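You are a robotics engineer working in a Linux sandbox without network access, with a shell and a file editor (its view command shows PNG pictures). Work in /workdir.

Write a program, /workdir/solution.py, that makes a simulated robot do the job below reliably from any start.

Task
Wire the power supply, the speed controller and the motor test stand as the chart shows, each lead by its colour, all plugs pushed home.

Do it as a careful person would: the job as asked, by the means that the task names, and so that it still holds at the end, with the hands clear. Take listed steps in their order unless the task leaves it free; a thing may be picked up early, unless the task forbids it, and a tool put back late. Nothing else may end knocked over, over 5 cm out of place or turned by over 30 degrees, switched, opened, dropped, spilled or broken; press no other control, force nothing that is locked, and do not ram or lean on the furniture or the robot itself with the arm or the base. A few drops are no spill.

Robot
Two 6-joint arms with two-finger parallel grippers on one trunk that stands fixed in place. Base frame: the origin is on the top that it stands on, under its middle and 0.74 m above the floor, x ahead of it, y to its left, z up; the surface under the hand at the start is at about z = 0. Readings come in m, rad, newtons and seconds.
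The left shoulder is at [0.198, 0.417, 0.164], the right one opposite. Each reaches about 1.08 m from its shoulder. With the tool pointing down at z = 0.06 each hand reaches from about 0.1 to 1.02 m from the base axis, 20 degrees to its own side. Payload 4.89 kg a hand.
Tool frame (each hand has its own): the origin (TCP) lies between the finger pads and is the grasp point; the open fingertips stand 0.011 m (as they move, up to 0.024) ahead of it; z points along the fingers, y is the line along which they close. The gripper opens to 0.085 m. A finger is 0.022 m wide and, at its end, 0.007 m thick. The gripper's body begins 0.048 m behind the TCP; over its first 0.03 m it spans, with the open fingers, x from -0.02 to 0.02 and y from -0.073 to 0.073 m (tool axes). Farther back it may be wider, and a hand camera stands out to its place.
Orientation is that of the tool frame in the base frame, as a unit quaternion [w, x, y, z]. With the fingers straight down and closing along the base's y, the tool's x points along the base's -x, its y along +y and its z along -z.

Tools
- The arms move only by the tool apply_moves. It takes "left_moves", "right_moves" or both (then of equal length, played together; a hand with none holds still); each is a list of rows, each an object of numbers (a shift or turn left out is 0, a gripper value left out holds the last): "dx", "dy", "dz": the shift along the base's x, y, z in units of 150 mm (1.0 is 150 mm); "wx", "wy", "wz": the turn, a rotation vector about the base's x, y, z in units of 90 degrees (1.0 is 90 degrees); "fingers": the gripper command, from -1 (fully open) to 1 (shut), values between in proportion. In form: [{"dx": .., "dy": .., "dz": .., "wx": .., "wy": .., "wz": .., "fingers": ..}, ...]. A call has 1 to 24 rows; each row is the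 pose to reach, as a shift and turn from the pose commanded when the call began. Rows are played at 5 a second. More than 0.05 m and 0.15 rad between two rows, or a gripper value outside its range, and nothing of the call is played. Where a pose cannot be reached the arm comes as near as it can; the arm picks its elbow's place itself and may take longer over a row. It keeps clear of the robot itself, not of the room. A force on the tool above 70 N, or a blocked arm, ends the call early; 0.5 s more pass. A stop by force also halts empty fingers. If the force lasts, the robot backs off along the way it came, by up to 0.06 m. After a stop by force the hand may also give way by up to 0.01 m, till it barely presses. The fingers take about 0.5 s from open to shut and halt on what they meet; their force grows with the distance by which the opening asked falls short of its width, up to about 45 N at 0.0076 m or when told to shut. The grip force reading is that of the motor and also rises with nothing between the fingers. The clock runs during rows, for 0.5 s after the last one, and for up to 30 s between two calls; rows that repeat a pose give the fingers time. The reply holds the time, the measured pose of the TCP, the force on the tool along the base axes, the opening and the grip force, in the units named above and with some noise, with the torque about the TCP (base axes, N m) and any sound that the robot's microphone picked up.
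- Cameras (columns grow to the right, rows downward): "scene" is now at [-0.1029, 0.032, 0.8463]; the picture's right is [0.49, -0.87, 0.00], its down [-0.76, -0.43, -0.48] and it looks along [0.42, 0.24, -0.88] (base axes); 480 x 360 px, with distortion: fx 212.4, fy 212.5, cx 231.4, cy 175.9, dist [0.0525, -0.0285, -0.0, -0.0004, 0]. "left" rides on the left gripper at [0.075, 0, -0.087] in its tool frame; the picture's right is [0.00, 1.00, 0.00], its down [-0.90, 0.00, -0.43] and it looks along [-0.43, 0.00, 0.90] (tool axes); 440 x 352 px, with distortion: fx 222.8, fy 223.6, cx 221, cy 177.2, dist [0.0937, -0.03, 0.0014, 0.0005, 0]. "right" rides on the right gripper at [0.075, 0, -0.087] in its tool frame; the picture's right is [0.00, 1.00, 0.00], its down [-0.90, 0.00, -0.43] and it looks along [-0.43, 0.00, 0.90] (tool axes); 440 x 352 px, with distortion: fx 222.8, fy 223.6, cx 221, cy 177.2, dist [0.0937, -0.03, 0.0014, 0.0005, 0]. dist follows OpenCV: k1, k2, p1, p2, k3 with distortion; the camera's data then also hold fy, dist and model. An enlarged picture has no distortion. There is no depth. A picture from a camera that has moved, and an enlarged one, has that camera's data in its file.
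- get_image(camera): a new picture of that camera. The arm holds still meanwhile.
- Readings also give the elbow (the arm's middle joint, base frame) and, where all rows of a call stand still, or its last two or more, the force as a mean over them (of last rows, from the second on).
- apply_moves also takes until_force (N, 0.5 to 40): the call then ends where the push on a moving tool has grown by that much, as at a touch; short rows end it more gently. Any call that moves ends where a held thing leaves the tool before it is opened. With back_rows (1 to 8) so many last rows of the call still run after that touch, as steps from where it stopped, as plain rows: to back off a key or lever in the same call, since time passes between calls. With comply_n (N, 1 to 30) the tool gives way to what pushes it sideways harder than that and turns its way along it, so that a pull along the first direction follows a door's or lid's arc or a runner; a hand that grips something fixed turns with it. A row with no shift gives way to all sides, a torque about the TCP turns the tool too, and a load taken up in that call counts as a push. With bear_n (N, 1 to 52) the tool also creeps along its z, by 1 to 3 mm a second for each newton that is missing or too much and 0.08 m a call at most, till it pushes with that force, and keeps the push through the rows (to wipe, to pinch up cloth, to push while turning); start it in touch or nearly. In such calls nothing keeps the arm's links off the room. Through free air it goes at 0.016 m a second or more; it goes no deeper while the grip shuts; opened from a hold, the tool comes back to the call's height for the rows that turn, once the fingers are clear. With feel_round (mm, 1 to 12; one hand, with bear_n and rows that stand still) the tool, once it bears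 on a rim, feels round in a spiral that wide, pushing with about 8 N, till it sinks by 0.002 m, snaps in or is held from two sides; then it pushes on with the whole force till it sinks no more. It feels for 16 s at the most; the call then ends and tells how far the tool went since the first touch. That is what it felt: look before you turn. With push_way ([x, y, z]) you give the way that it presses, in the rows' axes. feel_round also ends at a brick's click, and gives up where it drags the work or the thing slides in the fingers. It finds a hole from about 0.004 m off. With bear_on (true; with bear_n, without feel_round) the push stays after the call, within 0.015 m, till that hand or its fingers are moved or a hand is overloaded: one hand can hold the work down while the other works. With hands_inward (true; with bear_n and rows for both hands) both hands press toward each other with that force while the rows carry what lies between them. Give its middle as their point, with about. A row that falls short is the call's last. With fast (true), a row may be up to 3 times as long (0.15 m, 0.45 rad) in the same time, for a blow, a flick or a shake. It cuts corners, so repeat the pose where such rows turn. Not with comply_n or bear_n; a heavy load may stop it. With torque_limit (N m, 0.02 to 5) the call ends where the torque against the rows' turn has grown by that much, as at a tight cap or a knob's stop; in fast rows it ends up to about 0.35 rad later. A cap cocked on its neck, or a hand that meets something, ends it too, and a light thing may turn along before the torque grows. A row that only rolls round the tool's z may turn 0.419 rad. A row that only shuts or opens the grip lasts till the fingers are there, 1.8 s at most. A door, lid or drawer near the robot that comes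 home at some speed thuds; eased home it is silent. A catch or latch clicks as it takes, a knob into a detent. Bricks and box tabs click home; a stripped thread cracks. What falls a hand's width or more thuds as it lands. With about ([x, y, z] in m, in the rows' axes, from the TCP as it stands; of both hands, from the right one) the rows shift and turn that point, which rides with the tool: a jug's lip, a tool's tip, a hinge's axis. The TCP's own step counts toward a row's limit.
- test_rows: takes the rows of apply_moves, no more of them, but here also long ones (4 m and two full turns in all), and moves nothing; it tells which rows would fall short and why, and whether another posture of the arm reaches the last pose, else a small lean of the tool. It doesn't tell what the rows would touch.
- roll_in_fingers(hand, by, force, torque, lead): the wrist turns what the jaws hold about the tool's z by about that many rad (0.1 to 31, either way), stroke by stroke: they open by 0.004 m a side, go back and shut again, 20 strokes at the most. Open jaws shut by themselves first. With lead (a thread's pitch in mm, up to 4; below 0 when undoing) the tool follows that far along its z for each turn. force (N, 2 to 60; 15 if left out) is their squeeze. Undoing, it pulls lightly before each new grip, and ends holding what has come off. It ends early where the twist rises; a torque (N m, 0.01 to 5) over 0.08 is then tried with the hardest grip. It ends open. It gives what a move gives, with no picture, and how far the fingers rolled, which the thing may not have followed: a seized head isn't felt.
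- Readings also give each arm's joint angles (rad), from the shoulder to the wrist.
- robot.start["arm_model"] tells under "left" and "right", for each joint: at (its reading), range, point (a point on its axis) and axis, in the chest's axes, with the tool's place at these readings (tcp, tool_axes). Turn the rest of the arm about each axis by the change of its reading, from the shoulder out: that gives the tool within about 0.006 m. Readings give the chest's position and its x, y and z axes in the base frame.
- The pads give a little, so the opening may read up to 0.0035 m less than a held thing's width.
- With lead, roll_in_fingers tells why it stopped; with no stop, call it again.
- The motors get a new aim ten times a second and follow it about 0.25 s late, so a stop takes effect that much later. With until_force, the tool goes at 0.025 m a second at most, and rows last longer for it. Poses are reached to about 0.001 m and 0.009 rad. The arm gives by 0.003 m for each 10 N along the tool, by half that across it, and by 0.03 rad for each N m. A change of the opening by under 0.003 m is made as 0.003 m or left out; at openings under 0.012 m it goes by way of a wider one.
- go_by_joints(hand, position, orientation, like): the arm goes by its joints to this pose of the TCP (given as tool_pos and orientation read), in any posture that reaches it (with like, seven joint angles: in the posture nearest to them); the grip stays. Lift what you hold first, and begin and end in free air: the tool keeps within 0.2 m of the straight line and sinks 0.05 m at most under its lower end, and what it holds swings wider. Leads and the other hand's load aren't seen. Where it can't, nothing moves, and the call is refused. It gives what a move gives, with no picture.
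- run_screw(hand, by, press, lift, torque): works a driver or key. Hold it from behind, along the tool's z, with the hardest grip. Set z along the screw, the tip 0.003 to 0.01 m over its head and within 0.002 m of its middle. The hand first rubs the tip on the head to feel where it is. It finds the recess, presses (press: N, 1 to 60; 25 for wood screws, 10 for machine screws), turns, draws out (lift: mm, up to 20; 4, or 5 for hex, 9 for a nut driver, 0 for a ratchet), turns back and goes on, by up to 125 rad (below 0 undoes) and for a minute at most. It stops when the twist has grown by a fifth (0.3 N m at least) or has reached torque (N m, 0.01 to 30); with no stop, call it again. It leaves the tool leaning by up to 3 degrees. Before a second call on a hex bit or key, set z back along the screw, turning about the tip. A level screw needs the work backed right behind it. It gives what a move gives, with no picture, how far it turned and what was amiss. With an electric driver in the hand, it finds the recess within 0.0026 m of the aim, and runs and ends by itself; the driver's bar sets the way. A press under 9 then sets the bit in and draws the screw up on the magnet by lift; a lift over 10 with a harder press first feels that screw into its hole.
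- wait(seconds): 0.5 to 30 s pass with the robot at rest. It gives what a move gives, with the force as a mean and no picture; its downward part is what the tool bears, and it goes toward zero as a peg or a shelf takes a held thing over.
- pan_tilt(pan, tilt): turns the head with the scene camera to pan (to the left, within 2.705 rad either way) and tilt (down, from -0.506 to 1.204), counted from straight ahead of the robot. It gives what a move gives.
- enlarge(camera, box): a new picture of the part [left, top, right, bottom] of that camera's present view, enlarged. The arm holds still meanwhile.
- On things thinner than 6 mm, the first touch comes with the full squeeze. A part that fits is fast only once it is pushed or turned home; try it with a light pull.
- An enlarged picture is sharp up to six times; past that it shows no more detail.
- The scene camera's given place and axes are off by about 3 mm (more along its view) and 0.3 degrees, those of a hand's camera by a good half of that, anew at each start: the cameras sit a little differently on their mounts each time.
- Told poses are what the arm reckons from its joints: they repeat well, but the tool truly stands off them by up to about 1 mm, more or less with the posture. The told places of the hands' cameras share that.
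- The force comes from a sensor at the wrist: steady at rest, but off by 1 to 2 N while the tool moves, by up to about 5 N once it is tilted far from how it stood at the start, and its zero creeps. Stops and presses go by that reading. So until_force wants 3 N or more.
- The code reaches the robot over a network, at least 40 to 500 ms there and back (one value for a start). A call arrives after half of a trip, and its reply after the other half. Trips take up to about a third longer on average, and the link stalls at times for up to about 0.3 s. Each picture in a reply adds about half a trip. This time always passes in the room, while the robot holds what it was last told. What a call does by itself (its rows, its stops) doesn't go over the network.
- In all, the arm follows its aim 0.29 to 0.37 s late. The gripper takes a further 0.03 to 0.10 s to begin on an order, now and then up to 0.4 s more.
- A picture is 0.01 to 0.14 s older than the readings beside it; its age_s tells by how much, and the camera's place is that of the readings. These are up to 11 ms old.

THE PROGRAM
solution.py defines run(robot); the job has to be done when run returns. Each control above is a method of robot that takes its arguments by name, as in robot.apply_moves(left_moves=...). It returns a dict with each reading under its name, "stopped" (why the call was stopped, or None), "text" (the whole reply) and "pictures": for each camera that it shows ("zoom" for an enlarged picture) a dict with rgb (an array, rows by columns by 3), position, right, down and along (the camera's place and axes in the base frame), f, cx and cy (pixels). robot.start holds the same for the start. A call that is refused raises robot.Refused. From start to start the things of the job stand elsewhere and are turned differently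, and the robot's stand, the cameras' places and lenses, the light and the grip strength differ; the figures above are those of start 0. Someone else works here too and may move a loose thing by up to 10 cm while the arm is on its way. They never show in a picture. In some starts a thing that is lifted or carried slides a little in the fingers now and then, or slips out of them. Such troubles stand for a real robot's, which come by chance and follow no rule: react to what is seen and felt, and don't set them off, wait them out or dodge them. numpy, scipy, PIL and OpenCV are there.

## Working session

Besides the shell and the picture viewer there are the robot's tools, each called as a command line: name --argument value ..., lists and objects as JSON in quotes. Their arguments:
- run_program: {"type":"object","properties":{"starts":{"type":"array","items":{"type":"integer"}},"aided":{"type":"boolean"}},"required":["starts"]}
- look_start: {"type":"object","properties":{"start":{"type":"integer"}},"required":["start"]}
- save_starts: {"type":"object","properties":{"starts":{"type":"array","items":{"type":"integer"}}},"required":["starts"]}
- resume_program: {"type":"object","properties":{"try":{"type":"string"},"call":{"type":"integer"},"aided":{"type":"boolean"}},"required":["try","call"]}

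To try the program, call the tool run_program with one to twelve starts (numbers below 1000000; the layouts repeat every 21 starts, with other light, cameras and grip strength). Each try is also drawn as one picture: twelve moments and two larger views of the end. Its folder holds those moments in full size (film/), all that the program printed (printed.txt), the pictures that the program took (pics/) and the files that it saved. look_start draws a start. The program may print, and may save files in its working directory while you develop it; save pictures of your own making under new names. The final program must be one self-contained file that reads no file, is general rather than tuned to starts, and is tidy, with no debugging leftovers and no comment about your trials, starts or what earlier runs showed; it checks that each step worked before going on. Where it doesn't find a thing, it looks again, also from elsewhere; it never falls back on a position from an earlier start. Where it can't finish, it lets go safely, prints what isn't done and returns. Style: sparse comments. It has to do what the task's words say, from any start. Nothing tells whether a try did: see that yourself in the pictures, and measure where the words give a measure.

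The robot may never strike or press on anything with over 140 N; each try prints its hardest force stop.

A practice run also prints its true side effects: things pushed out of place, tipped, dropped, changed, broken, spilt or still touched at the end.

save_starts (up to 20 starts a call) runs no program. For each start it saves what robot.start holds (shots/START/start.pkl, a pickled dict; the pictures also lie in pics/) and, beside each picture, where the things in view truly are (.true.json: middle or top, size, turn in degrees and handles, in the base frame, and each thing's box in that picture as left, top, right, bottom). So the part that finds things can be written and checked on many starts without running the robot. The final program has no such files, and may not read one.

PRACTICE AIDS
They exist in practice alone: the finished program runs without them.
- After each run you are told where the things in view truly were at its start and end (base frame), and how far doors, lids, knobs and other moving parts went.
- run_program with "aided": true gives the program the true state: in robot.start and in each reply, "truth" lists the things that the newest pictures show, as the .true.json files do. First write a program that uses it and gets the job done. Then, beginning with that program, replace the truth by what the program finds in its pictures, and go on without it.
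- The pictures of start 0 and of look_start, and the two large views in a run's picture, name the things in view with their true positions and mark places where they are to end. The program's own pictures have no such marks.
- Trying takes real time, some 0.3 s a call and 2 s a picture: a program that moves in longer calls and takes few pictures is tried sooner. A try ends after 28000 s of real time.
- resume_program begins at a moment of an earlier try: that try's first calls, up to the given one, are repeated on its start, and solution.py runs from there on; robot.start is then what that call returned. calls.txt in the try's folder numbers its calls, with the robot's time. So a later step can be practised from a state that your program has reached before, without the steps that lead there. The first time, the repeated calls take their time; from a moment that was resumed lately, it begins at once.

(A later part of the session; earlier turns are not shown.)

```bash
cd /workdir/dev; cat parts/d_job.py
```

```text
# ---------------------------------------------------------------- the job

TAKE, SET = rad(45), rad(-45)
NARROW, PINCH = .024, .018
GRIP_AT = .0205
PIN_WAY = np.array([1, 0, 1]) / np.sqrt(2)
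PIN_TIP = PAD_CORNER + .0055 * np.array([1, 0, -1]) / np.sqrt(2) + (GRIP_AT + PIN) * PIN_WAY
PIN_AXES = np.array([PIN_WAY, [0, 1, 0], np.array([1, 0, -1]) / np.sqrt(2)])
CORD_END = PIN_TIP - (PIN + BARREL + RELIEF) * PIN_WAY
LANES = np.arange(.09, .185, .01)
DANGLE, HANG = .36, .052
NOTHING = np.zeros((0, 3))

Grasp = namedtuple('Grasp', 'cost plug pose opening')
Landing = namedtuple('Landing', 'cost socket poses grasp')


def over(grasp):
    return shifted(grasp, .11 * UP - .03 * toward(grasp[3]))


class Job:
    def __init__(self, robot):
        self.robot = robot
        shoulder = np.add(robot.start['chest position'], robot.start['arm_model']['left']['point'][0])
        self.room = Room(shoulder)
        self.hand = Hand(robot, self.room)
        self.wiring = {}
        self.sockets = None
        self.seated = {}
        self.plugs, self.cords = {}, {}
        self.colour = None
        self.misses = dict.fromkeys(INKS, 0)
        self.shunned = NOTHING

    # ---- finding things

    def raise_arms(self):
        """Lifts both hands and parks the right one high over its own shoulder."""
        def rows(side, goal, count):
            shift = (goal - np.array(self.hand.reply[side + '_tool_pos'])) / .15
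            return [dict(zip(('dx', 'dy', 'dz'), map(float, shift * k / count))) for k in range(1, count + 1)]

        tops = {side: np.r_[self.hand.reply[side + '_tool_pos'][:2], .42] for side in ('left', 'right')}
        self.hand.call('apply_moves', **{side + '_moves': rows(side, top, 6) for side, top in tops.items()})
        self.hand.call('apply_moves', right_moves=rows('right', np.array([.3, -.29, .69]), 18))

    def look_from(self, eye, pitch, height=.2):
        self.hand.travel(pose_with(CAMERA, eye, np.pi, rad(pitch)), height, opening=OPEN, rest=2)

    def find_units(self):
        for y in (.3, .1, .5, .2):
            self.look_from((.36, y, .52), 20, .4)
            row = find_row(self.hand.view(), y)
            if row is not None:
                self.room.row = row
                self.sockets = place(row, SOCKET_AT)
                self.update_room()
                return
        raise Setback('the controller and the motor stand are not to be seen')

    def study_chart(self):
        y = .27
        for other in (.1, .45, .2, .35, 0, .55):
            self.look_from((.29, y, .47), -25, .4)
            chart = find_chart(self.hand.view())
            if chart is not None and abs(chart[1] - y) < .09:
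                wiring = read_chart(self.hand.zoom(place(chart, on_chart([(0, .17)]))[0], 1.2), chart)
                if wiring:
                    self.room.chart, self.wiring = chart, wiring
                    return
            y = other if chart is None or abs(chart[1] - y) < .02 else chart[1]
        raise Setback('the chart cannot be read')

    def find_sockets(self):
        rough = place(self.room.row, SOCKET_AT)
        for unit in map(list, UNITS):
            middle = rough[unit].mean(0)
            for x, y, z in ((.04, 0, .27), (.08, .05, .25), (.08, -.05, .3), (.13, 0, .25)):
                self.look_from(middle + [x, y, z], 12)
                rings = find_rings(self.hand.zoom(middle, 1.9), rough[unit])
                if rings is not None:
                    self.sockets[unit] = rings
                    break
            else:
                raise Setback('the socket %s is not to be seen' % SOCKETS[unit[0]])
        slope, _ = np.polyfit(self.sockets[:, 1], self.sockets[:, 0], 1)
        middle = (self.sockets - place((0, 0, -slope), SOCKET_AT)).mean(0)
        self.room.row = np.array([middle[0], middle[1], -slope])
        self.update_room()

    def solids(self):
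        """Boxes round the units and the seated plugs, in the row's frame."""
        boxes = [(np.array(low), np.array(high)) for _, low, high in HOUSINGS]
        tops = within(self.room.row, self.sockets)
        return boxes + [(tops[k] - [RADIUS, RADIUS, 0], tops[k] + [RADIUS, RADIUS, .04]) for k in self.seated]

    def update_room(self):
        beyond = [((-1, .49, 0), (1, 2, .08)), ((-1, -2, 0), (1, -.64, .08))]
        self.room.boxes = self.solids() + beyond

    def bench(self, view, low, high, cell):
        for lo, hi in self.solids():
            view.hide(place(self.room.row, grid(*zip(lo - .002, hi + .002)).reshape(-1, 3)))
        edge = CHART_WIDTH / 2 + .004
        view.hide(place(self.room.chart, on_chart(grid([-edge, edge], [-.004, CHART_LENGTH + .01]).reshape(-1, 2))))
        return Bench(view, low, high, cell)

    def open_colours(self):
        return [colour for colour, ends in self.wiring.items() if not self.seated.keys() >= set(ends)]

    def anchor(self, colour):
        """The socket that holds one end of this lead, if any."""
        return next((k for k in self.wiring[colour] if k in self.seated), None)

    def survey(self, stations=(-.32, 0, .32), out=.115):
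        """Looks along the bench for the leads."""
        plugs, cords = {c: [] for c in self.open_colours()}, {c: [] for c in INKS}
        eyes = place(self.room.row, np.array([(out, y, .4) for y in stations]))
        if abs(eyes[0, 1] - self.hand.pose[1]) > abs(eyes[-1, 1] - self.hand.pose[1]):
            eyes = eyes[::-1]
        for eye in eyes:
            self.look_from(eye, 5)
            view = self.hand.zoom(eye * [1, 1, 0] + [.015, 0, 0], 1.6)
            bench = self.bench(view, eye - [.2, .24, 0], eye + [.24, .24, 0], .001)
            for colour in plugs:
                plugs[colour] += [p._replace(score=p.score - abs(p.front[1] - eye[1])) for p in bench.plugs(colour)]
            for colour in cords:
                cords[colour].append(bench.cord(colour))
        self.plugs = {colour: distinct(found) for colour, found in plugs.items()}
        self.cords = {colour: np.concatenate(found) for colour, found in cords.items()}

    # ---- planning

    def other_leads(self, colour):
        return np.concatenate([points for c, points in self.cords.items() if c != colour])

    def grasps(self, plug, others, skews=(0, -.2, .2, -.4, .4, -.6, .6)):
        """The ways to take a lying plug, best first."""
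        spot = (plug.front - GRIP_AT * toward(plug.bearing)) * [1, 1, 0] + .0005 * UP
        near = np.abs(within((*spot[:2], plug.bearing), others))
        crowd = min(1, ((near[:, 0] < .014) & (near[:, 1] < .013)).sum() / 8)
        crowd += .3 * min(1, ((near[:, 0] < .03) & (near[:, 1] < .021)).sum() / 20)
        found = []
        for skew in skews:
            opening = NARROW + .016 * skew ** 2
            pose = self.room.unwound(pose_with(PAD_CORNER, spot, plug.bearing + skew, TAKE))
            gap = self.room.clearance(steps([over(pose), shifted(pose, .04 * UP), pose]), opening)
            if gap > .003 and self.room.clearance(over(pose)[None], OPEN) > .01:
                found.append(Grasp(crowd + abs(skew) + .3 * ramp(gap, .012, .003), plug, pose, opening))
        return sorted(found, key=lambda g: g.cost)

    def seat_pose(self, socket, bearing, height):
        return self.room.unwound(pose_with(PIN_TIP, self.sockets[socket] + height * UP, bearing, SET))

    def before(self, socket, bearing):
        return shifted(self.seat_pose(socket, bearing, .035), .03 * toward(bearing))

    def approaches(self, socket):
        """Bearings from which the hand can seat a plug in this socket, best first."""
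        found = []
        for turn in rad([0, 10, -10, 20, -20, 30, -30, 40, -40]):
            bearing = self.room.row[2] + turn
            seat = self.seat_pose(socket, bearing, -PIN)
            path = steps([self.before(socket, bearing), shifted(seat, .03 * UP), shifted(seat, .012 * UP)])
            away = steps([shifted(seat, .004 * UP), shifted(seat, .03 * toward(bearing) + .008 * UP)])
            turned = [[0, 0, 0, d, 0, 0] for d in (-.04, .04)]
            gap = min(self.room.clearance(np.concatenate([path + d, away[::-1] + d]), NARROW) for d in turned)
            if gap > .004:
                found.append(bearing)
        return found

    def lying(self, colour, lane, y, side):
        """A plug laid along the lane, and how awkward it would be to take it from about there."""
        plug = Plug(colour, place(self.room.row, np.array([lane, y, RADIUS])), self.room.row[2] + side * np.pi / 2, 0)
        off = within((*middle_of(plug)[:2], plug.bearing), self.other_leads(colour))
        cost = 1 - np.exp(-np.exp(-(off[:, 0] / .05) ** 2 - (off[:, 1] / .022) ** 2).sum() / 100)
        cost += .5 * ramp(within(self.room.chart, plug.front)[0], -.07, -.02) + .4 * ramp(lane, .12, .08)
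        return plug, cost + .5 * (np.linalg.norm(self.shunned - plug.front, axis=1) < .03).sum()

    def easy_grasp(self, plug):
        """The plain grasp of a plug, if it could be taken a little askew as well."""
        if all(self.grasps(plug._replace(bearing=plug.bearing + d), NOTHING, (0, -d)) for d in (-.3, .3)):
            return next(iter(self.grasps(plug, NOTHING, (0,))), None)
        return None

    def landings(self, colour):
        """Ways to lay a hanging lead's free plug in the lane while the held one goes to a socket, best first."""
        ys = within(self.room.row, self.sockets)[:, 1]
        approaches = {k: self.approaches(k) for k in self.wiring[colour]}
        options = []
        for (first, second), side, lane, reach in product((self.wiring[colour], self.wiring[colour][::-1]),
                                                          (-1, 1), LANES, (.21, .19)):
            out = np.sqrt(reach ** 2 - lane ** 2)
            plug, cost = self.lying(colour, lane, ys[first] + out * side, side)
            take = self.room.unwound(pose_with(PAD_CORNER, plug.front, plug.bearing, TAKE))
            rolls = [abs(self.seat_pose(second, b, 0)[3] - take[3]) for b in approaches[second]]
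            if min(rolls, default=9) < 2.5 and abs(ys[first] + out * side) < .34:
                for bearing in approaches[first][:4]:
                    # With the free plug right behind the hand, the cord would lie across the socket.
                    aside = np.arctan2(out, lane) - side * (bearing - self.room.row[2])
                    extra = .6 * ramp(aside, .75, .3) + .15 * (side * (ys[second] - ys[first]) < 0)
                    extra += .5 * abs(bearing - self.room.row[2]) + .1 * (reach < .2)
                    options.append((cost + extra, first, bearing, lane, out * side, plug))
        for cost, first, bearing, lane, out, plug in sorted(options, key=lambda o: o[0]):
            grasp = self.easy_grasp(plug)
            for turn in (0, .4, .8, 1.2, 1.6) if grasp else ():
                poses = self.trail(first, bearing, lane, out, turn)
                if np.ptp([p[3] for p in poses]) < 2 and self.room.clearance(steps(poses), .012) > .005:
                    yield Landing(cost, first, poses, grasp)
                    break

    def trail(self, socket, bearing, lane, out, turn):
        """Poses that let the free plug touch down, draw it straight along the lane and end over the socket.

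        The cord hangs behind the hand, so the last stretch is oblique and leaves it beside the socket.
        """
        hover = self.seat_pose(socket, bearing, .014)
        y, side = within(self.room.row, self.sockets[socket])[1], np.sign(out)
        heading = hover[3] + turn * np.sign(np.pi - hover[3])
        poses = [pose_with(CORD_END, place(self.room.row, np.array([lane, y + out + along * side, z]))
                           + HANG * toward(heading), heading, 0)
                 for along, z in ((.09, DANGLE), (.07, .28), (-.16, .245))]
        near = shifted(hover, HANG * toward(bearing) + .028 * toward(bearing + side * np.pi / 2) + .035 * UP)
        return [self.room.unwound(p) for p in (*poses, near, shifted(hover, .008 * UP), hover)]

    def plan_landing(self, colour, start):
        """The best landing that the arm can get to from start, its poses led in by the way there."""
        for landing in islice(self.landings(colour), 12):
            way = self.room.first_clear(start, self.room.routes(start, landing.poses[0], DANGLE), .012)
            if way is not None:
                return way, landing
        raise Setback('no room to lay the %s lead' % colour)

    def tether(self, anchor):
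        """Tells whether a path keeps the held plug within the cord's length of a seated one."""
        def reach(path):
            ends = path[:, :3] + tool_axes(path) @ CORD_END
            return np.linalg.norm(ends - self.sockets[anchor] - (BARREL + RELIEF) * UP, axis=1).max()

        limit = max(CORD - .018, reach(self.hand.pose[None]) + .003)
        return lambda path: reach(path) < limit

    def arches(self, anchor, socket):
        """Ways for a lead's second plug that lift the slack over the units and drop it behind them."""
        start, fixed, goal = self.hand.pose, self.sockets[anchor], self.sockets[socket]
        span = np.linalg.norm((goal - fixed)[:2])
        bearings = sorted(self.approaches(socket), key=lambda b: abs(self.seat_pose(socket, b, 0)[3] - start[3]) > 2.5)
        for bearing, back, rise in product(bearings, (.08, .06, .04, .02, 0), (.15, .2, .26)):
            hover = self.seat_pose(socket, bearing, .03)
            slack = np.sqrt(max((CORD - .035) ** 2 - span ** 2 - back ** 2, 0))
            top = fixed[2] + np.clip(slack - .016, .06, .16) - goal[2]
            lifted = np.r_[start[:2] + .2 * (fixed - start[:3])[:2], rise, start[3:]]
            high = shifted(self.seat_pose(socket, bearing, top), (0 if slack > .07 else .1) * (fixed - goal) * [1, 1, 0])
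            behind = -back * toward(self.room.row[2])
            way = [lifted, shifted(high, .05 * toward(bearing)), shifted(high, behind)]
            yield way + [shifted(hover, behind + .02 * UP)] * (back > 0) + [hover, self.seat_pose(socket, bearing, .014)]

    def choose(self):
        """The lead to go on with, and the best way to take it; leads that span others' sockets come last."""
        def span(colour):
            return abs(np.diff(SOCKET_AT[list(self.wiring[colour]), 1])[0])

        colours = self.open_colours()
        options = []
        for colour in colours:
            a, b = self.wiring[colour]
            covered = sum(span(c) < span(colour) - .02 and any(a < k < b for k in self.wiring[c]) for c in colours)
            grasps = [g for plug in self.plugs[colour] for g in self.grasps(plug, self.other_leads(colour))[:1]]
            best = min(grasps, key=lambda g: g.cost, default=None)
            cost = (min(best.cost, 1) if best else 1.1) + 1.2 * covered + .2 * (a not in UNITS[0])
            options.append((cost + .3 * self.misses[colour] - 3 * (self.anchor(colour) is not None), colour, best))
        return min(options, key=lambda o: o[0])[1:]

    def pinches(self, cord, others, middle):
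        """Upright poses that pinch a cord where it runs free, best first; its ends are preferred."""
        spots = []
        for spot in cord[np.unique(np.round(cord / .008), axis=0, return_index=True)[1]]:
            near = cord[np.linalg.norm(cord - spot, axis=1) < .02]
            if len(near) > 25:
                spread, ways = np.linalg.eigh(np.cov(near[:, :2].T))
                frame = np.r_[near.mean(0)[:2], np.arctan2(ways[1, 1], ways[0, 1])]
                if spread[0] < .0028 ** 2 and spread[1] > .009 ** 2:
                    off = np.abs(within(frame, others))
                    cost = min(1, ((off[:, 0] < .017) & (off[:, 1] < .016)).sum() / 8)
                    cost += .3 * min(1, ((off[:, 0] < .03) & (off[:, 1] < .03)).sum() / 20)
                    cost += (np.linalg.norm(self.shunned - spot, axis=1) < .03).sum()
                    spots.append((cost + 4 * abs(np.linalg.norm(frame[:2] - middle[:2]) - .13), frame))
        for _, (x, y, bearing) in sorted(spots, key=lambda s: s[0]):
            poses = [self.room.unwound(np.array([x, y, PAD_CORNER[2] + .0005, bearing + d, 0, 0])) for d in (0, np.pi)]
            for pose in sorted(poses, key=lambda p: abs(p[3] - np.pi)):
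                if min(self.room.clearance(steps([over(pose), shifted(pose, .04 * UP), pose]), PINCH),
                       self.room.clearance(over(pose)[None], OPEN) - .007) > .003:
                    yield pose
                    break

    # ---- handling

    def look_close(self, point):
        return self.bench(self.hand.zoom(point, 2.4), point - .085, point + .085, .0005)

    def close_on(self, pose, opening, thickness):
        self.hand.go([shifted(pose, .035 * UP)], opening=opening, step=.03, rest=0)
        self.hand.go([shifted(pose, .008 * UP), pose], step=.01)
        self.hand.close(thickness)

    def take(self, grasp):
        plug = grasp.plug
        for _ in range(3):
            self.hand.travel(over(grasp.pose), opening=OPEN, rest=2)
            bench = self.look_close(middle_of(plug))
            found = sorted(bench.plugs(plug.colour), key=lambda p: np.linalg.norm(p.front - plug.front))
            if not found:
                raise Setback('the %s plug is not where it should be' % plug.colour)
            others = np.concatenate([bench.cord(c) for c in INKS if c != plug.colour])
            options = self.grasps(found[0], others)
            log('      close', found[0].front, np.degrees(found[0].bearing).round(), round(found[0].score, 2), 'off', (found[0].front - plug.front)[:2], [round(float(g.cost), 2) for g in options[:3]])
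            if not options:
                raise Setback('no room to take the %s plug' % plug.colour)
            moved = np.linalg.norm(found[0].front - plug.front) + .05 * abs(wrap(options[0].pose[3] - grasp.pose[3]))
            grasp, plug = options[0], found[0]
            if moved < .05:
                break
        self.close_on(grasp.pose, grasp.opening, 2 * RADIUS)
        self.check_hold()

    def check_hold(self):
        if not .009 < self.hand.width < .014:
            raise Setback('the fingers do not hold the %s plug alone' % self.colour)

    def sight(self, socket, bearing):
        """With the pin over a socket: its tip in the tool frame, and the socket as this camera sees it."""
        hand = self.hand
        self.check_hold()
        view = hand.zoom(hand.where(PIN_TIP), 4)
        tip, frame, fit = find_held(view, hand.where(PIN_TIP), PIN_AXES @ hand.axes.T)
        ring, clear = find_ring(view, self.sockets[socket], toward(bearing + np.pi / 2))
        log('      held', (frame * [1e3, 1e3, 57, 57]).round(1), round(fit, 2), 'ring', ((ring - self.sockets[socket]) * 1e3).round(1), round(clear, 2))
        if fit < .62:
            raise Setback('the %s plug sits badly in the fingers' % self.colour)
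        return hand.axes.T @ (tip - hand.pose[:3]), ring if clear > .5 else self.sockets[socket]

    def enter(self, socket, bearing):
        """Gets the pin into the socket's mouth; gives the tip, the socket and the force reading in free air."""
        hand, depth = self.hand, 0
        for attempt in range(5):
            if attempt:
                hand.go([shifted(hand.pose, .008 * UP), self.seat_pose(socket, bearing, .014)], step=.01, rest=2)
            tip, ring = self.sight(socket, bearing)
            line = (tip - hand.camera) / np.linalg.norm(tip - hand.camera)
            tip = tip + depth * line
            hand.go([pose_with(tip, ring + .003 * UP, bearing, SET)], step=.006, rest=2)
            zero = hand.force[2]
            for _ in range(3):
                hand.press(zero + 8, 5)
                sunk = (ring - hand.where(tip))[2]
                log('      tip', ((hand.where(tip) - ring) * 1e3).round(1), 'depth %.1f' % (depth * 1e3))
                if sunk > .0035 or hand.force[2] - zero > 4:
                    break
            if sunk < .0035:
                # On the rim, the height of the touch tells how far along the line of sight the tip really is.
                depth += np.clip(sunk / (hand.axes @ line)[2], -.005, .005)
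                if attempt:
                    hand.press(zero + 12, 3, feel_round=5)
            if (ring - hand.where(tip))[2] > .0035:
                return tip, ring, zero
        raise Setback('the %s plug does not find %s' % (self.colour, SOCKETS[socket]))

    def push(self, forces, floor):
        """Presses down ever harder until the plug snaps home or the hand is down at a height."""
        self.hand.sounds.clear()
        for force in forces:
            self.hand.press(force, 6)
            if 'snap' in self.hand.sounds or self.hand.pose[2] < floor:
                break
        return 'snap' in self.hand.sounds

    def seat(self, socket):
        hand, bearing = self.hand, self.hand.pose[3]
        tip, ring, zero = self.enter(socket, bearing)
        home = pose_with(tip, ring - PIN * UP, bearing, SET)
        snapped = self.push(zero + np.array([19, 23, 27, 31, 35]), home[2] - .002)
        log('      tip', ((hand.where(tip) - ring) * 1e3).round(1), snapped)
        if snapped and hand.pose[2] > home[2] + .001:
            hand.press(zero + 16, 4)
        if not snapped:
            # The barrel slides in the fingers: they take the thin neck instead and bear on the shoulder.
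            neck = shifted(pose_with(PIN_TIP, hand.where(tip) * [1, 1, 0] + (ring[2] - PIN) * UP, bearing, SET), .016 * UP)
            hand.open(.018)
            hand.go([shifted(neck, .007 * UP)], step=.006)
            hand.close(.008)
            if not self.push(zero + np.array([22, 28, 34, 40, 46, 46]), neck[2] - .008):
                raise Setback('the %s plug does not snap into %s' % (self.colour, SOCKETS[socket]))
        self.seated[socket] = pose_with(PIN_TIP, hand.where(tip) * [1, 1, 0] + (ring[2] - PIN) * UP, bearing, SET)
        self.update_room()
        hand.open(NARROW)
        hand.go(self.leave(hand.pose), step=.02, rest=0)

    def leave(self, pose):
        """The way out from a seated plug."""
        ahead = toward(pose[3])
        return [shifted(pose, .03 * ahead + .008 * UP), shifted(pose, .05 * ahead + .05 * UP)]

    def unplug(self, socket):
        hand, pose = self.hand, self.seated[socket]
        near, far = self.leave(pose)
        hand.travel(far, opening=NARROW)
        hand.go([near, pose], step=.012, rest=2)
        hand.close(2 * RADIUS)
        self.check_hold()
        hand.go([shifted(pose, .03 * UP)], step=.004)
        self.check_hold()
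        del self.seated[socket]
        self.update_room()

    def first_end(self):
        """Seats the held plug of a loose lead; tells how the other one should then be taken."""
        hand = self.hand
        lifted = shifted(hand.pose, .035 * UP)
        way, landing = self.plan_landing(self.colour, lifted)
        log('LANDING', round(landing.cost, 2), SOCKETS[landing.socket], landing.grasp.plug.front, np.degrees(landing.grasp.plug.bearing))
        hand.go([shifted(hand.pose, .012 * UP), lifted, *way], step=.03, rest=3)
        self.check_hold()
        truth()
        hand.go(landing.poses[1:3], step=.025, rest=0)
        truth()
        hand.go(landing.poses[3:], step=.022, rest=2)
        self.seat(landing.socket)
        save()
        return landing.grasp

    def second_end(self, grasp):
        anchor = self.anchor(self.colour)
        socket = sum(self.wiring[self.colour]) - anchor
        self.take(grasp)
        self.hand.go([shifted(self.hand.pose, .03 * UP)], step=.015, rest=0)
        self.hand.go_any(self.arches(anchor, socket), self.tether(anchor), step=.025, rest=2)
        self.seat(socket)

    def draw_out(self):
        """Lifts a lead whose plugs can't be taken by its cord, and lays it out straight where there is room."""
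        hand, colour = self.hand, self.colour
        cord = self.cords[colour]
        middle = np.median(cord, 0) if len(cord) else UP
        pose = next(self.pinches(cord, self.other_leads(colour), middle), None)
        if pose is None:
            raise Setback('the %s lead is not within reach' % colour)
        spot = np.r_[pose[:2], RADIUS]
        hand.travel(over(pose), opening=OPEN, rest=2)
        bench = self.look_close(spot)
        cord = bench.cord(colour)
        pose = next(self.pinches(cord[np.linalg.norm(cord - spot, axis=1) < .05],
                                 np.concatenate([bench.cord(c) for c in INKS if c != colour]), middle), None)
        self.shunned = np.vstack([self.shunned, spot])
        if pose is None:
            raise Setback('the %s cord is not where it should be' % colour)
        places = [(*self.lying(colour, lane, y, side), lane, y, side)
                  for lane, y, side in product(LANES[2::2], np.arange(-.33, .34, .06), (-1, 1)) if side * y > -.1]
        for plug, _, lane, y, side in sorted(places, key=lambda p: p[1] + .3 * np.linalg.norm(p[0].front - spot)):
            poses = [np.r_[place(self.room.row, np.array([lane, y + side * along, z])), np.pi, 0, 0]
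                     for along, z in ((.08, DANGLE + .02), (.06, .29), (-.17, .2), (-.29, .06), (-.3, .035))]
            if self.room.clearance(steps(poses), PINCH) > .008 and self.easy_grasp(plug):
                break
        else:
            raise Setback('no room to lay the %s lead' % colour)
        log('DRAW', pose, 'to', plug.front, side)
        self.close_on(pose, PINCH, .005)
        if not .002 < hand.width < .0085:
            raise Setback('the fingers do not hold the %s cord alone' % colour)
        hand.go([shifted(pose, .035 * UP)], step=.015, rest=0)
        hand.go_any(self.room.routes(hand.pose, poses[0], DANGLE), step=.03, rest=3)
        hand.go(poses[1:], step=.025)
        hand.open(NARROW)
        hand.go([shifted(hand.pose, .1 * UP)], rest=0)

    def wire_next(self):
        self.survey()
        self.colour, grasp = self.choose()
        report(self, self.colour, grasp)
        anchor, misses = self.anchor(self.colour), self.misses[self.colour]
        if anchor is None:
            if grasp is None or (misses % 2 == 0 if grasp.cost > .9 else misses % 4 == 3):
                return self.draw_out()
            self.take(grasp)
            grasp = self.first_end()
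        elif grasp is None or misses % 4 == 3:
            self.unplug(anchor)
            grasp = self.first_end()
        self.second_end(grasp)

    def let_go(self):
        """Sets down what the hand still holds, in the lane nearby, and rises clear."""
        hand = self.hand
        hand.follow([shifted(hand.pose, .03 * UP)], step=.008, opening=0 if hand.holds else NARROW)
        if hand.holds:
            anchor = self.anchor(self.colour)
            y = within(self.room.row, hand.pose[:3] if anchor is None else self.sockets[anchor])[1]
            places = [self.lying(self.colour, lane, y + .14 * side, side) for lane in LANES[::2] for side in (-1, 1)]
            grasps = filter(None, (self.easy_grasp(plug) for plug, _ in sorted(places, key=lambda p: p[1])))
            ways = (way + [shifted(g.pose, .012 * UP)] for g in islice(grasps, 5)
                    for way in chain([[over(g.pose)]], self.room.routes(hand.pose, over(g.pose), .15)))
            poses = self.room.first_clear(hand.pose, ways, hand.width, None if anchor is None else self.tether(anchor))
            if poses is not None:
                hand.follow(poses, step=.025)
            hand.open(NARROW)
            hand.follow([shifted(hand.pose, .08 * UP)], rest=0)
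```

```bash
cd /workdir/dev; cat parts/b_view.py
```

```text
# ---------------------------------------------------------------- seeing

class View:
    """A hand camera's picture in log colour, with what the fingers cover marked as hidden."""

    def __init__(self, picture, opening=.085):
        self.eye = np.array(picture['position'], float)
        self.axes = np.array([picture[k] for k in ('right', 'down', 'along')], float)
        self.focal = np.array([picture['f'], picture.get('fy') or picture['f']])
        self.centre = np.array([picture['cx'], picture['cy']])
        self.lens = picture['dist'][:2] if picture.get('dist') is not None else (0, 0)
        red, green, blue = np.log(np.asarray(picture['rgb'], np.float32) + 4).transpose(2, 0, 1)
        self.colour = np.dstack([(red + green + blue) / 3, red - green, green - blue])
        down, across = ((grid(*map(np.arange, red.shape)) - self.centre[::-1]) / self.focal[::-1]).transpose(2, 0, 1)
        between = (np.abs(across) < 4 * opening - .05) & (down < .55)
        self.seen = np.float32((down < .12) | between)

    def pixel(self, points):
        local = (points - self.eye) @ self.axes.T
        flat = local[..., :2] / np.maximum(local[..., 2:], 1e-3)
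        r2 = np.minimum((flat ** 2).sum(-1, keepdims=True), 2)
        return flat * (1 + self.lens[0] * r2 + self.lens[1] * r2 ** 2) * self.focal + self.centre

    def sample(self, image, points):
        return lookup(image, self.pixel(points))

    def hide(self, corners):
        pixels = np.clip(self.pixel(np.asarray(corners)), -1e4, 1e4)
        cv2.fillConvexPoly(self.seen, cv2.convexHull(np.int32(pixels.round())), 0)


def lookup(image, pixels):
    """Interpolated image values at (column, row) positions; 0 outside."""
    flat = np.float32(pixels).reshape(-1, 2)
    padded = np.resize(flat, (len(flat) // 1024 + 1, 1024, 2))
    values = cv2.remap(np.float32(image), padded, None, cv2.INTER_LINEAR)
    return values.reshape((-1,) + image.shape[2:])[:len(flat)].reshape(pixels.shape[:-1] + image.shape[2:])


def best_frame(score, start, spans, steps, rounds=3):
    """Coarse-to-fine search for the frame with the highest score."""
    spans, steps = np.array(spans, float), np.array(steps, float)
    for _ in range(rounds):
        frames = start + grid(*[np.arange(-(s // d), s // d + 1) * d for s, d in zip(spans + 1e-9, steps)])
        frames = frames.reshape(-1, len(spans))
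        scores = np.concatenate([score(part) for part in np.array_split(frames, len(frames) // 2000 + 1)])
        start, spans, steps = frames[scores.argmax()], np.minimum(spans, steps * 4 / 3), steps / 3
    return start, scores.max()


def find_mount(view, tool, axes):
    """How far the camera sits from where the view puts it, in the tool frame, by the open pads' outline."""
    edges = (((.011, .0435, .011), (.011, .0485, .011), (0, 0, 1)),
             ((.011, .0495, .009), (.011, .0495, .001), (0, 1, 0)),
             ((.009, .0425, .011), (-.009, .0425, .011), (0, -1, 0)),
             ((-.011, .0425, .008), (-.011, .0425, -.022), (0, -1, 0)))
    outline = np.concatenate([np.linspace([*a, *n], [*b, *n], 8) * [1, s, 1, 1, s, 1]
                              for a, b, n in edges for s in (-1, 1)])
    light = cv2.GaussianBlur(np.exp(view.colour[..., 0]), (0, 0), .6)

    def score(offsets):
        inside, outside = (view.sample(light, tool + (outline[:, :3] + s * outline[:, 3:] - offsets[:, None]) @ axes.T)
                           for s in (-.0005, .0005))
        return np.sqrt(np.maximum(outside - inside, 0)).mean(1)

    return best_frame(score, np.zeros(3), (.007,) * 3, (.001,) * 3)[0] - .0004


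def find_blocks(view, blocks, lift, start, spans):
    """Fits a green and an orange rectangle (a0, a1, b0, b1) that `lift` sets into space."""
    shade = view.colour - np.median(view.colour[view.seen > 0], 0)
    masks = [cv2.blur(m * view.seen, (3, 3)) for m in (
        ramp(shade[..., 1], -.08, -.2) * ramp(shade[..., 2], -.35, -.2),
        ramp(shade[..., 1], .15, .35) * ramp(shade[..., 2], -.1, 0))]
    shapes = []
    for a0, a1, b0, b1 in blocks:
        def frame(out):
            spots = grid(np.linspace(a0 - out, a1 + out, 7), np.linspace(b0 - out, b1 + out, 7))
            return lift(np.concatenate([spots[0], spots[-1], spots[1:-1, 0], spots[1:-1, -1]]))
        shapes.append((np.concatenate([frame(-.002), frame(-.01)]), np.concatenate([frame(.002), frame(.01)])))

    def score(frames):
        return sum(view.sample(mask, place(frames, inner)).mean(-1) - .7 * view.sample(mask, place(frames, outer)).mean(-1)
                   for mask, (inner, outer) in zip(masks, shapes)) / 2

    return best_frame(score, np.array(start), spans, (.012, .012, .08))


def find_row(view, y):
    frame, score = find_blocks(view, ((-.025, .045, -.125, .125), (-.025, .045, -.35, -.2)),
                               lambda s: np.c_[s, np.full(len(s), .035)], (.24, y, 0), (.1, .4, .16))
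    return frame if score > .35 else None


def find_chart(view):
    frame, score = find_blocks(view, ((-.0665, .078, .174, .2525), (-.197, -.111, .174, .2525)),
                               on_chart, (.49, view.eye[1], 0), (.14, .3, .4))
    return frame if score > .3 else None


def read_chart(view, chart):
    """The two sockets of each colour, from the terminal dots; None unless all ten are clear."""
    patch = grid([-.002, 0, .002], [-.002, 0, .002]).reshape(-1, 2)
    dots = place(chart, on_chart(CHART_DOTS[:, None] + patch))
    paper = place(chart, on_chart(grid(np.linspace(-.15, .15, 30), [.095, .165]).reshape(-1, 2)))
    if view.sample(view.seen, dots).min() < 1:
        return None
    shades = np.median(view.sample(view.colour, dots), 1) - np.median(view.sample(view.colour, paper), 0)
    misfit = np.linalg.norm((shades[:, None] - list(INKS.values())) * [.6, 1, 1], axis=-1)
    inks = linear_sum_assignment(np.repeat(misfit, 2, 1))[1] // 2
    if (inks != misfit.argmin(1)).any():
        return None
    return {colour: tuple(np.flatnonzero(inks == k)) for k, colour in enumerate(INKS)}


def find_rings(view, sockets):
    """Shifts a unit's sockets onto the round edges of their rings; None if they don't show."""
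    rays = toward(np.linspace(0, 2 * np.pi, 24, endpoint=False))
    image = cv2.GaussianBlur(view.colour * np.float32([1, 1.5, 1.5]), (0, 0), .6)

    def score(shifts):
        middles = (sockets + np.pad(shifts, ((0, 0), (0, 1)))[:, None])[:, :, None]
        step = view.sample(image, middles + .0072 * rays) - view.sample(image, middles + .0088 * rays)
        strength = np.linalg.norm(step.mean(2), axis=-1)
        evenness = strength / (np.linalg.norm(step, axis=-1).mean(2) + .03)
        return (np.sqrt(strength) * evenness).mean(1)

    if view.sample(view.seen, sockets[:, None] + .022 * rays).min() < 1:
        return None
    shift, best = best_frame(score, np.zeros(2), (.014, .014), (.001, .001))
    return sockets + [*shift, 0] if best > .17 else None


def find_ring(view, socket, across):
    """A socket's middle from a low view, which tells how high it is and how far across."""
    rays = toward(np.linspace(0, 2 * np.pi, 32, endpoint=False))
    image = cv2.GaussianBlur(view.colour, (0, 0), .8)

    def score(shifts):
        middles = (socket + shifts @ [across, UP])[:, None]
        total = 0
        for inner, outer, weight in ((.0074, .0086, .6), (.0017, .0027, .4)):
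            step = view.sample(image, middles + inner * rays) - view.sample(image, middles + outer * rays)
            total += weight * np.sqrt(np.minimum(np.linalg.norm(step, axis=-1), .5)).mean(1)
        return total

    shift, best = best_frame(score, np.zeros(2), (.008, .007), (.0004, .0002), 2)
    return socket + shift @ [across, UP], best


def find_held(view, tip, axes):
    """The tip and tilt of a held plug, fitted to its outline from where it should be.

    The rows of `axes` run along the pin, across it and toward the camera's side.
    """
    both = (-1, 1)
    outline = np.array([(0, s, .0008, 1, 0, 0) for s in np.linspace(-.0005, .0005, 4)]
                       + [(-a, s * (.0009 + .42 * a), 0, .4, s * .92, 0) for a in np.linspace(.0004, .0023, 5) for s in both]
                       + [(-a, s * .002, 0, 0, s, 0) for a in np.linspace(.004, .012, 5) for s in both]
                       + [(-PIN, s * .0056 * np.sin(a), .0056 * np.cos(a), 1, 0, 0)
                          for a in np.linspace(.1, 1, 5) for s in both])
    image = cv2.GaussianBlur(view.colour, (0, 0), 1)

    def posed(frames, points):
        tilt = Rotation.from_rotvec(np.pad(frames[:, 2:], ((0, 0), (1, 0)))).as_matrix()
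        return tip + (points @ tilt.transpose(0, 2, 1) + np.pad(frames[:, None, :2], ((0, 0), (0, 0), (0, 1)))) @ axes

    def score(frames):
        inside, outside = (view.sample(image, posed(frames, outline[:, :3] + s * .0003 * outline[:, 3:])) for s in both)
        return np.sqrt(np.minimum(np.linalg.norm(inside - outside, axis=-1), .8)).mean(1)

    frame, best = best_frame(score, np.zeros(4), (.012, .005, .3, .12), (.0004, .0004, .15, .06))
    return posed(frame[None], np.zeros((1, 3)))[0, 0], frame, best


def lead_masks(shade):
    """How far each pixel has each lead's colour, from its log colour against the beige bench."""
    light, warm, sunny = np.moveaxis(shade, -1, 0)
    blue = ramp(sunny, -.3, -.55) * ramp(warm, -.15, -.3)
    plain = ramp(warm, .2, .1) * (1 - cv2.dilate(blue, np.ones((5, 5))))
    return {'red': ramp(warm, .3, .6) * ramp(sunny, .7, .4),
            'yellow': ramp(sunny, .4, .8) * ramp(warm, .7, .45),
            'blue': blue,
            'black': plain * ramp(sunny + warm / 2 + .08 * light, -.02, -.11) * ramp(light, -.35, -.6),
            'white': plain * ramp(sunny + warm / 2, -.03, -.11) * ramp(light, -.4, -.15)}


class Bench:
    """A view spread out flat at the height of a lying plug, and the leads that it shows."""

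    def __init__(self, view, low, high, cell):
        self.low, self.cell = np.array(low[:2], float), cell
        self.points = grid(np.arange(low[0], high[0], cell), np.arange(low[1], high[1], cell), [RADIUS])[:, :, 0]
        self.eye = view.eye
        self.seen = np.float32(view.sample(view.seen, self.points) > .99)
        colour = view.sample(view.colour, self.points)
        usual = np.median(colour[self.seen > 0], 0) if self.seen.any() else np.zeros(3)
        shade = np.float32(colour - usual) * self.seen[..., None]
        small = cv2.resize(shade, None, fx=cell / .003, fy=cell / .003, interpolation=cv2.INTER_AREA)
        ground = cv2.medianBlur(np.uint8(np.clip(small * 128 + 128, 0, 255)), 21) / np.float32(128) - 1
        shade -= cv2.resize(ground, shade.shape[1::-1]) * self.seen[..., None]
        self.shade = cv2.GaussianBlur(shade, (0, 0), .8)
        self.masks = lead_masks(self.shade)

    def at(self, image, points):
        return lookup(image, ((points[..., :2] - self.low) / self.cell)[..., ::-1])

    def cord(self, colour):
        """Points, 2 mm apart, that lie on the lead of this colour."""
        every = round(.002 / self.cell)
        return self.points[::every, ::every][self.masks[colour][::every, ::every] > .6]

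    def plugs(self, colour):
        mask = self.masks[colour]
        brass = ramp(self.shade[..., 2], .12, .32) * ramp(self.shade[..., 1], .5, .35)

        near = cv2.dilate(mask, np.ones((int(.011 / self.cell),) * 2))
        body = np.linspace(-BARREL + .001, -.001, 9)
        pin = strip(np.linspace(.002, PIN - .004, 5), [-.0008, .0008])
        parts = ((mask, strip(body, [-.0048, -.003, 0, .003, .0048]), 1),
                 (mask, strip(body, [-.009, -.0072, .0072, .009]), -.6),
                 (mask, strip([.001, .003, .006], [-.005, -.0035, .0035, .005]), -.5),
                 (mask, strip(-BARREL - np.array([.002, .005, .008]), [-.0025, .0025]), .25),
                 (near, strip([-BARREL - .022, -BARREL - .028], [0]), .15),
                 (near, strip([PIN + .009, PIN + .013], [0]), -.3),
                 (brass, pin, .4))

        def score(frames):
            return sum(weight * self.at(image, place(frames, spots)).mean(-1) for image, spots, weight in parts)

        size = int(.009 / self.cell) | 1
        thick = cv2.blur(mask, (size, size))
        turns = np.arange(0, 2 * np.pi, rad(10))
        found = []
        for _ in range(8):
            spot = np.unravel_index(thick.argmax(), thick.shape)
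            if thick[spot] < .55:
                break
            middle = self.points[spot]
            thick[np.linalg.norm(self.points - middle, axis=-1) < .015] = 0
            starts = np.concatenate([np.c_[(middle + d * toward(turns) + s * toward(turns + np.pi / 2))[:, :2], turns]
                                     for d in np.arange(.002, .03, .003) for s in (-.002, 0, .002)])
            scores = score(starts)
            facing = np.cos(starts[:, 2] - starts[scores.argmax(), 2]) > 0
            for way in (facing, ~facing):
                frame, fit = best_frame(score, starts[way][scores[way].argmax()],
                                        (.003, .003, .12), (.001, .001, .04), 2)
                whole = self.at(self.seen, place(frame, strip([-BARREL - .005, .006], [0]))).min() > .9
                if whole and fit > 1.05 and self.at(brass, place(frame, pin)).mean() > .3:
                    front, ahead = np.r_[frame[:2], RADIUS], toward(frame[2])
                    overhang = .004 * ((front - self.eye) @ ahead) / self.eye[2]
                    found.append(Plug(colour, front - overhang * ahead, frame[2], fit))
        return distinct(found)


def strip(along, across):
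    return grid(along, across, [RADIUS]).reshape(-1, 3)


def middle_of(plug):
    return plug.front - BARREL / 2 * toward(plug.bearing)


def distinct(plugs):
    kept = []
    for plug in sorted(plugs, key=lambda p: -p.score):
        if all(np.linalg.norm(middle_of(plug) - middle_of(other)) > .028 for other in kept):
            kept.append(plug)
    return kept
```

```bash
cd /workdir/dev; cat hook.py; cat x6.py; cat x4.py; cat mkx.py; cat build.py; ls ../runs/019_start5/pics | tail -20; cat mont.py
```

```text
# ======== dev hooks
import time, sys, pickle, traceback
np.set_printoptions(precision=4, suppress=True, linewidth=200)
LOG = open('log.txt', 'w')
def log(*a):
    print(*a, file=LOG, flush=True)
def brief(r):
    h = JOB.hand; p = h.pose
    extra = [l for l in r['text'].split('\n') if not l.startswith(('left_', 'right_', 'chest', 'clock', 'head', 'left joints', 'right joints', 'truth'))]
    return 't%.1f p%s %.0f/%.0f/%.0f j6 %.2f F%s T%s w%.4f g%.0f %s %s' % (r['clock'], p[:3], np.degrees(p[3]), np.degrees(p[4]), np.degrees(p[5]), r['left_joint angles'][6], np.round(r['left_wrist_force'], 1), np.round(r['left_wrist_torque'], 2), r['left_gripper_width'], r['left_grasp_force'], r['stopped'] or '', ' '.join(extra)[:200])
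NC = [0]
_call = Hand.call
def call(self, name, **kw):
    t = time.time(); r = _call(self, name, **kw); NC[0] += 1
    f = sys._getframe(1); names = []
    while f and len(names) < 2:
        if isinstance(f.f_locals.get('self'), Job) or f.f_code.co_name == 'run': names.append(f.f_code.co_name)
        f = f.f_back
    log('%3d %s %s %.0fs' % (NC[0], '<'.join(names), name if name != 'apply_moves' else 'mv%d' % len(kw.get('left_moves', [])), time.time() - t), brief(r) if name not in ('get_image', 'enlarge') else '')
    return r
Hand.call = call
_init = Job.__init__
def init(self, robot):
    global JOB
    st = robot.start
    if 'arm_model' not in st: st['arm_model'] = {'left': {'point': [[.06, .42, 0]]}}
    if 'left' not in (st.get('pictures') or {}): st['pictures'] = {'left': dict(rgb=np.zeros((352, 440, 3)), f=222.8, cx=221., cy=177., position=st['left_tool_pos'])}
    _init(self, robot); JOB = self
Job.__init__ = init
def scene(P=None, k=2.):
    pic = JOB.robot.start['pictures'].get('scene')
    if pic is None: pic = JOB.robot.get_image(camera='scene')['pictures']['scene']; NC[0] += 1
    if P is None: P = JOB.hand.pose[:3] * [1, 1, .5]
    q = np.array([pic[a] for a in ('right', 'down', 'along')]) @ (np.array(P) - pic['position'])
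    u = np.clip(pic['f'] * q[0] / q[2] + pic['cx'], 240 / k, 480 - 240 / k); v = np.clip(pic['f'] * q[1] / q[2] + pic['cy'], 180 / k, 360 - 180 / k)
    JOB.robot.enlarge(camera='scene', box=[int(u - 240 / k), int(v - 180 / k), int(u + 240 / k), int(v + 180 / k)]); NC[0] += 1
    log('%3d scene' % NC[0])
def save(tag=''):
    j = JOB
    log('STATE%s' % tag, NC[0], repr(dict(row=j.room.row.round(5).tolist(), chart=j.room.chart.round(4).tolist(), wiring={c: tuple(map(int, e)) for c, e in j.wiring.items()}, sockets=j.sockets.round(5).tolist(), seated={int(k): p.round(5).tolist() for k, p in j.seated.items()}, camera=j.hand.camera.round(5).tolist(), colour=j.colour, opening=float(j.hand.opening))))
def restore(j, d):
    j.room.row = np.array(d['row']); j.room.chart = np.array(d['chart']); j.wiring = d['wiring']; j.sockets = np.array(d['sockets']); j.seated = {k: np.array(p) for k, p in d['seated'].items()}; j.hand.camera = np.array(d['camera']); j.colour = d['colour']; j.hand.opening = d['opening']; j.update_room()
def watch(eye=(.5, -.22, .42), at=(.28, .4, .05)):
    r = JOB.hand.reply; q = r['right_orientation']; R0 = Rotation.from_quat([*q[1:], q[0]]).as_matrix(); d = np.subtract(at, eye)
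    pose = pose_with(CAMERA, np.array(eye), np.arctan2(d[1], d[0]), np.arctan2(np.hypot(*d[:2]), -d[2]) + rad(12))
    turn = Rotation.from_matrix(tool_axes(pose) @ R0.T).as_rotvec() / (np.pi / 2); sh = (pose[:3] - r['right_tool_pos']) / .15
    JOB.hand.call('apply_moves', right_moves=[dict(zip(('dx', 'dy', 'dz', 'wx', 'wy', 'wz'), map(float, np.r_[sh, turn] * k / 20))) for k in range(1, 21)])
def side(P=None, k=2.5):
    r = JOB.hand.reply; q = r['right_orientation']; R0 = Rotation.from_quat([*q[1:], q[0]]).as_matrix()
    if P is None: P = JOB.hand.pose[:3] * [1, 1, .6]
    l = CAMERA_AXES @ (R0.T @ (np.array(P) - r['right_tool_pos']) - CAMERA)
    u = np.clip(222.8 * l[0] / l[2] + 221, 220 / k, 440 - 220 / k); v = np.clip(222.8 * l[1] / l[2] + 177, 176 / k, 352 - 176 / k)
    r = JOB.robot.enlarge(camera='right', box=[int(u - 220 / k), int(v - 176 / k), int(u + 220 / k), int(v + 176 / k)]); NC[0] += 1
    log('%3d side' % NC[0]); return r
def report(j, colour, grasp):
    for c, P in j.plugs.items():
        for p in P: log('     ', c, p.front[:2], round(np.degrees(p.bearing)), round(p.score, 2), [round(float(g.cost), 2) for g in j.grasps(p, j.other_leads(c))[:2]])
    log('CHOSE', colour, grasp and (round(float(grasp.cost), 2), grasp.plug.front[:2], round(np.degrees(grasp.pose[3] - grasp.plug.bearing) % 360)))
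def truth(cam='left'):
    r = JOB.robot.get_image(camera=cam); NC[0] += 1; T = r.get('truth') or []
    if isinstance(T, dict): T = T.get('things', T.get(cam, []))
    log('%3d truth' % NC[0], [(t.get('centre'), t.get('yaw'), t.get('tilt')) for t in T if JOB.colour + ' banana' in str(t)])
def feasible(pose):
    h = JOB.hand; path = steps([h.pose, pose], .1, .5)
    turns = Rotation.from_matrix(tool_axes(path) @ h.axes.T).as_rotvec() / (np.pi / 2); sh = (path[:, :3] - h.pose[:3]) / .15
    NC[0] += 1
    return JOB.robot.test_rows(left_moves=[dict(zip(('dx', 'dy', 'dz', 'wx', 'wy', 'wz'), map(float, [*a, *b]))) for a, b in zip(sh, turns)])['text']
def run(robot):
    j=Job(robot);h=j.hand;restore(j,STATE);h.opening=0;j.colour='red'
    for y in (.2,.28,.36):
        for b in (285,300,315,330):
            p=j.room.unwound(pose_with(PAD_CORNER,np.array([.33,y,.001]),rad(b),TAKE))
            w=p[:3]-.242*tool_axes(p)[:,2]-j.room.base
            log(y,b,'r %.3f'%np.hypot(*w[:2]),j.room.clearance(p[None],.03),feasible(p)[:260].replace('\n',' '))
    watch((.42,.05,.33),(.3,.55,.0))
    def go(*ps):
        log('clear',j.room.clearance(steps([h.pose,*ps]),.012));h.go(list(ps),step=.027,rest=1)
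    for k,name in ((0,'A'),(0,'B'),(0,'C'),(2,'A'),(2,'B'),(2,'D')):
        S=j.sockets[k]
        def P(lane,y,z,b,p=-45):return j.room.unwound(pose_with(CORD_END,np.array([S[0]+lane,S[1]+y,z]),rad(b),rad(p)))
        hv=j.seat_pose(k,0,.014);b=345 if k==0 else 320
        go(P(.165,-.1,.33,350 if k==0 else 335),P(.165,-.28,.36,b))
        near=shifted(hv,[.05,-.028,.035])
        tail={'A':[P(.165,0,.15,360),near],'B':[P(.165,-.04,.13,360),shifted(hv,[.03,-.01,.025])],'C':[P(.15,.03,.17,360),shifted(hv,[.03,.01,.03])],'D':[P(.165,-.06,.14,360),shifted(hv,[.06,-.06,.03])]}[name]
        go(P(.165,-.26,.27,b),P(.165,-.03,.24,355),*tail,shifted(hv,[0,0,.008]),hv)
        T=S*[1,1,0]+[.11,-.17,0];v=View(side(T+[-.03,.03,0],3)['pictures']['zoom'],.085);v.seen[:]=1
        for p in Bench(v,T-.1,T+.1,.001).plugs('red'):log('RESULT',k,name,(p.front-S)[:2],np.degrees(p.bearing).round()-360)
        h.zoom(h.where(PIN_TIP),2)
        go(shifted(hv,[.03,0,.05]))
def run(robot):
    j=Job(robot);h=j.hand
    j.raise_arms();j.find_units();j.study_chart();h.calibrate();log('mount',(h.camera-CAMERA)*1e3);j.find_sockets()
    try:
        for _ in range(2):
            save();j.wire_next();scene()
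    except Setback as e:
        log('SETBACK',e);print(e);scene()
    save()
import sys,re
# usage: mkx.py run n xfile  -> builds with STATE = n-th state of that run
L=[l for l in open('/workdir/runs/%s/log.txt'%sys.argv[1]) if l.startswith('STATE')][int(sys.argv[2])]
open('/workdir/dev/_state.py','w').write('STATE = '+L[L.index('{'):]+'\n');print(L[:12])
import subprocess;subprocess.run(['python3','build.py','hook.py','_state.py',*sys.argv[3:]])
import sys,glob,pickle
src=''.join(open(f).read() for f in sorted(glob.glob('/workdir/dev/parts/*.py')))
for f in sys.argv[1:]:src+=open('/workdir/dev/'+f).read()
compile(src,'s','exec');open('/workdir/solution.py','w').write(src.rstrip()+'\n');print(len(src.split('\n')),'lines')
064_zoom.json
064_zoom.png
065_zoom.json
065_zoom.png
072_zoom.json
072_zoom.png
073_zoom.json
073_zoom.png
080_zoom.json
080_zoom.png
081_zoom.json
081_zoom.png
088_zoom.json
088_zoom.png
089_zoom.json
089_zoom.png
095_zoom.json
095_zoom.png
096_zoom.json
096_zoom.png
import sys,cv2,numpy as np
def mont(files,cols,out,scale=1.0,label=True):
    ims=[]
    for f in files:
        im=cv2.imread(f) if isinstance(f,str) else f
        if scale!=1: im=cv2.resize(im,None,fx=scale,fy=scale,interpolation=cv2.INTER_AREA if scale<1 else cv2.INTER_CUBIC)
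        if label and isinstance(f,str): cv2.putText(im,f[-34:],(3,12),0,0.4,(0,255,255),1)
        ims.append(im)
    h=max(i.shape[0] for i in ims);w=max(i.shape[1] for i in ims)
    rows=-(-len(ims)//cols)
    M=np.zeros((rows*h,cols*w,3),np.uint8)
    for k,i in enumerate(ims): M[k//cols*h:k//cols*h+i.shape[0],k%cols*w:k%cols*w+i.shape[1]]=i
    cv2.imwrite(out,M)
if __name__=='__main__':
    mont(sys.argv[4:],int(sys.argv[2]),sys.argv[1],float(sys.argv[3]))
```

```bash
cd /workdir; python3 dev/mont.py dev/m1.png 4 0.9 $(ls runs/019_start5/pics/*_zoom.png | tail -12)
```

```text
(no output)
```

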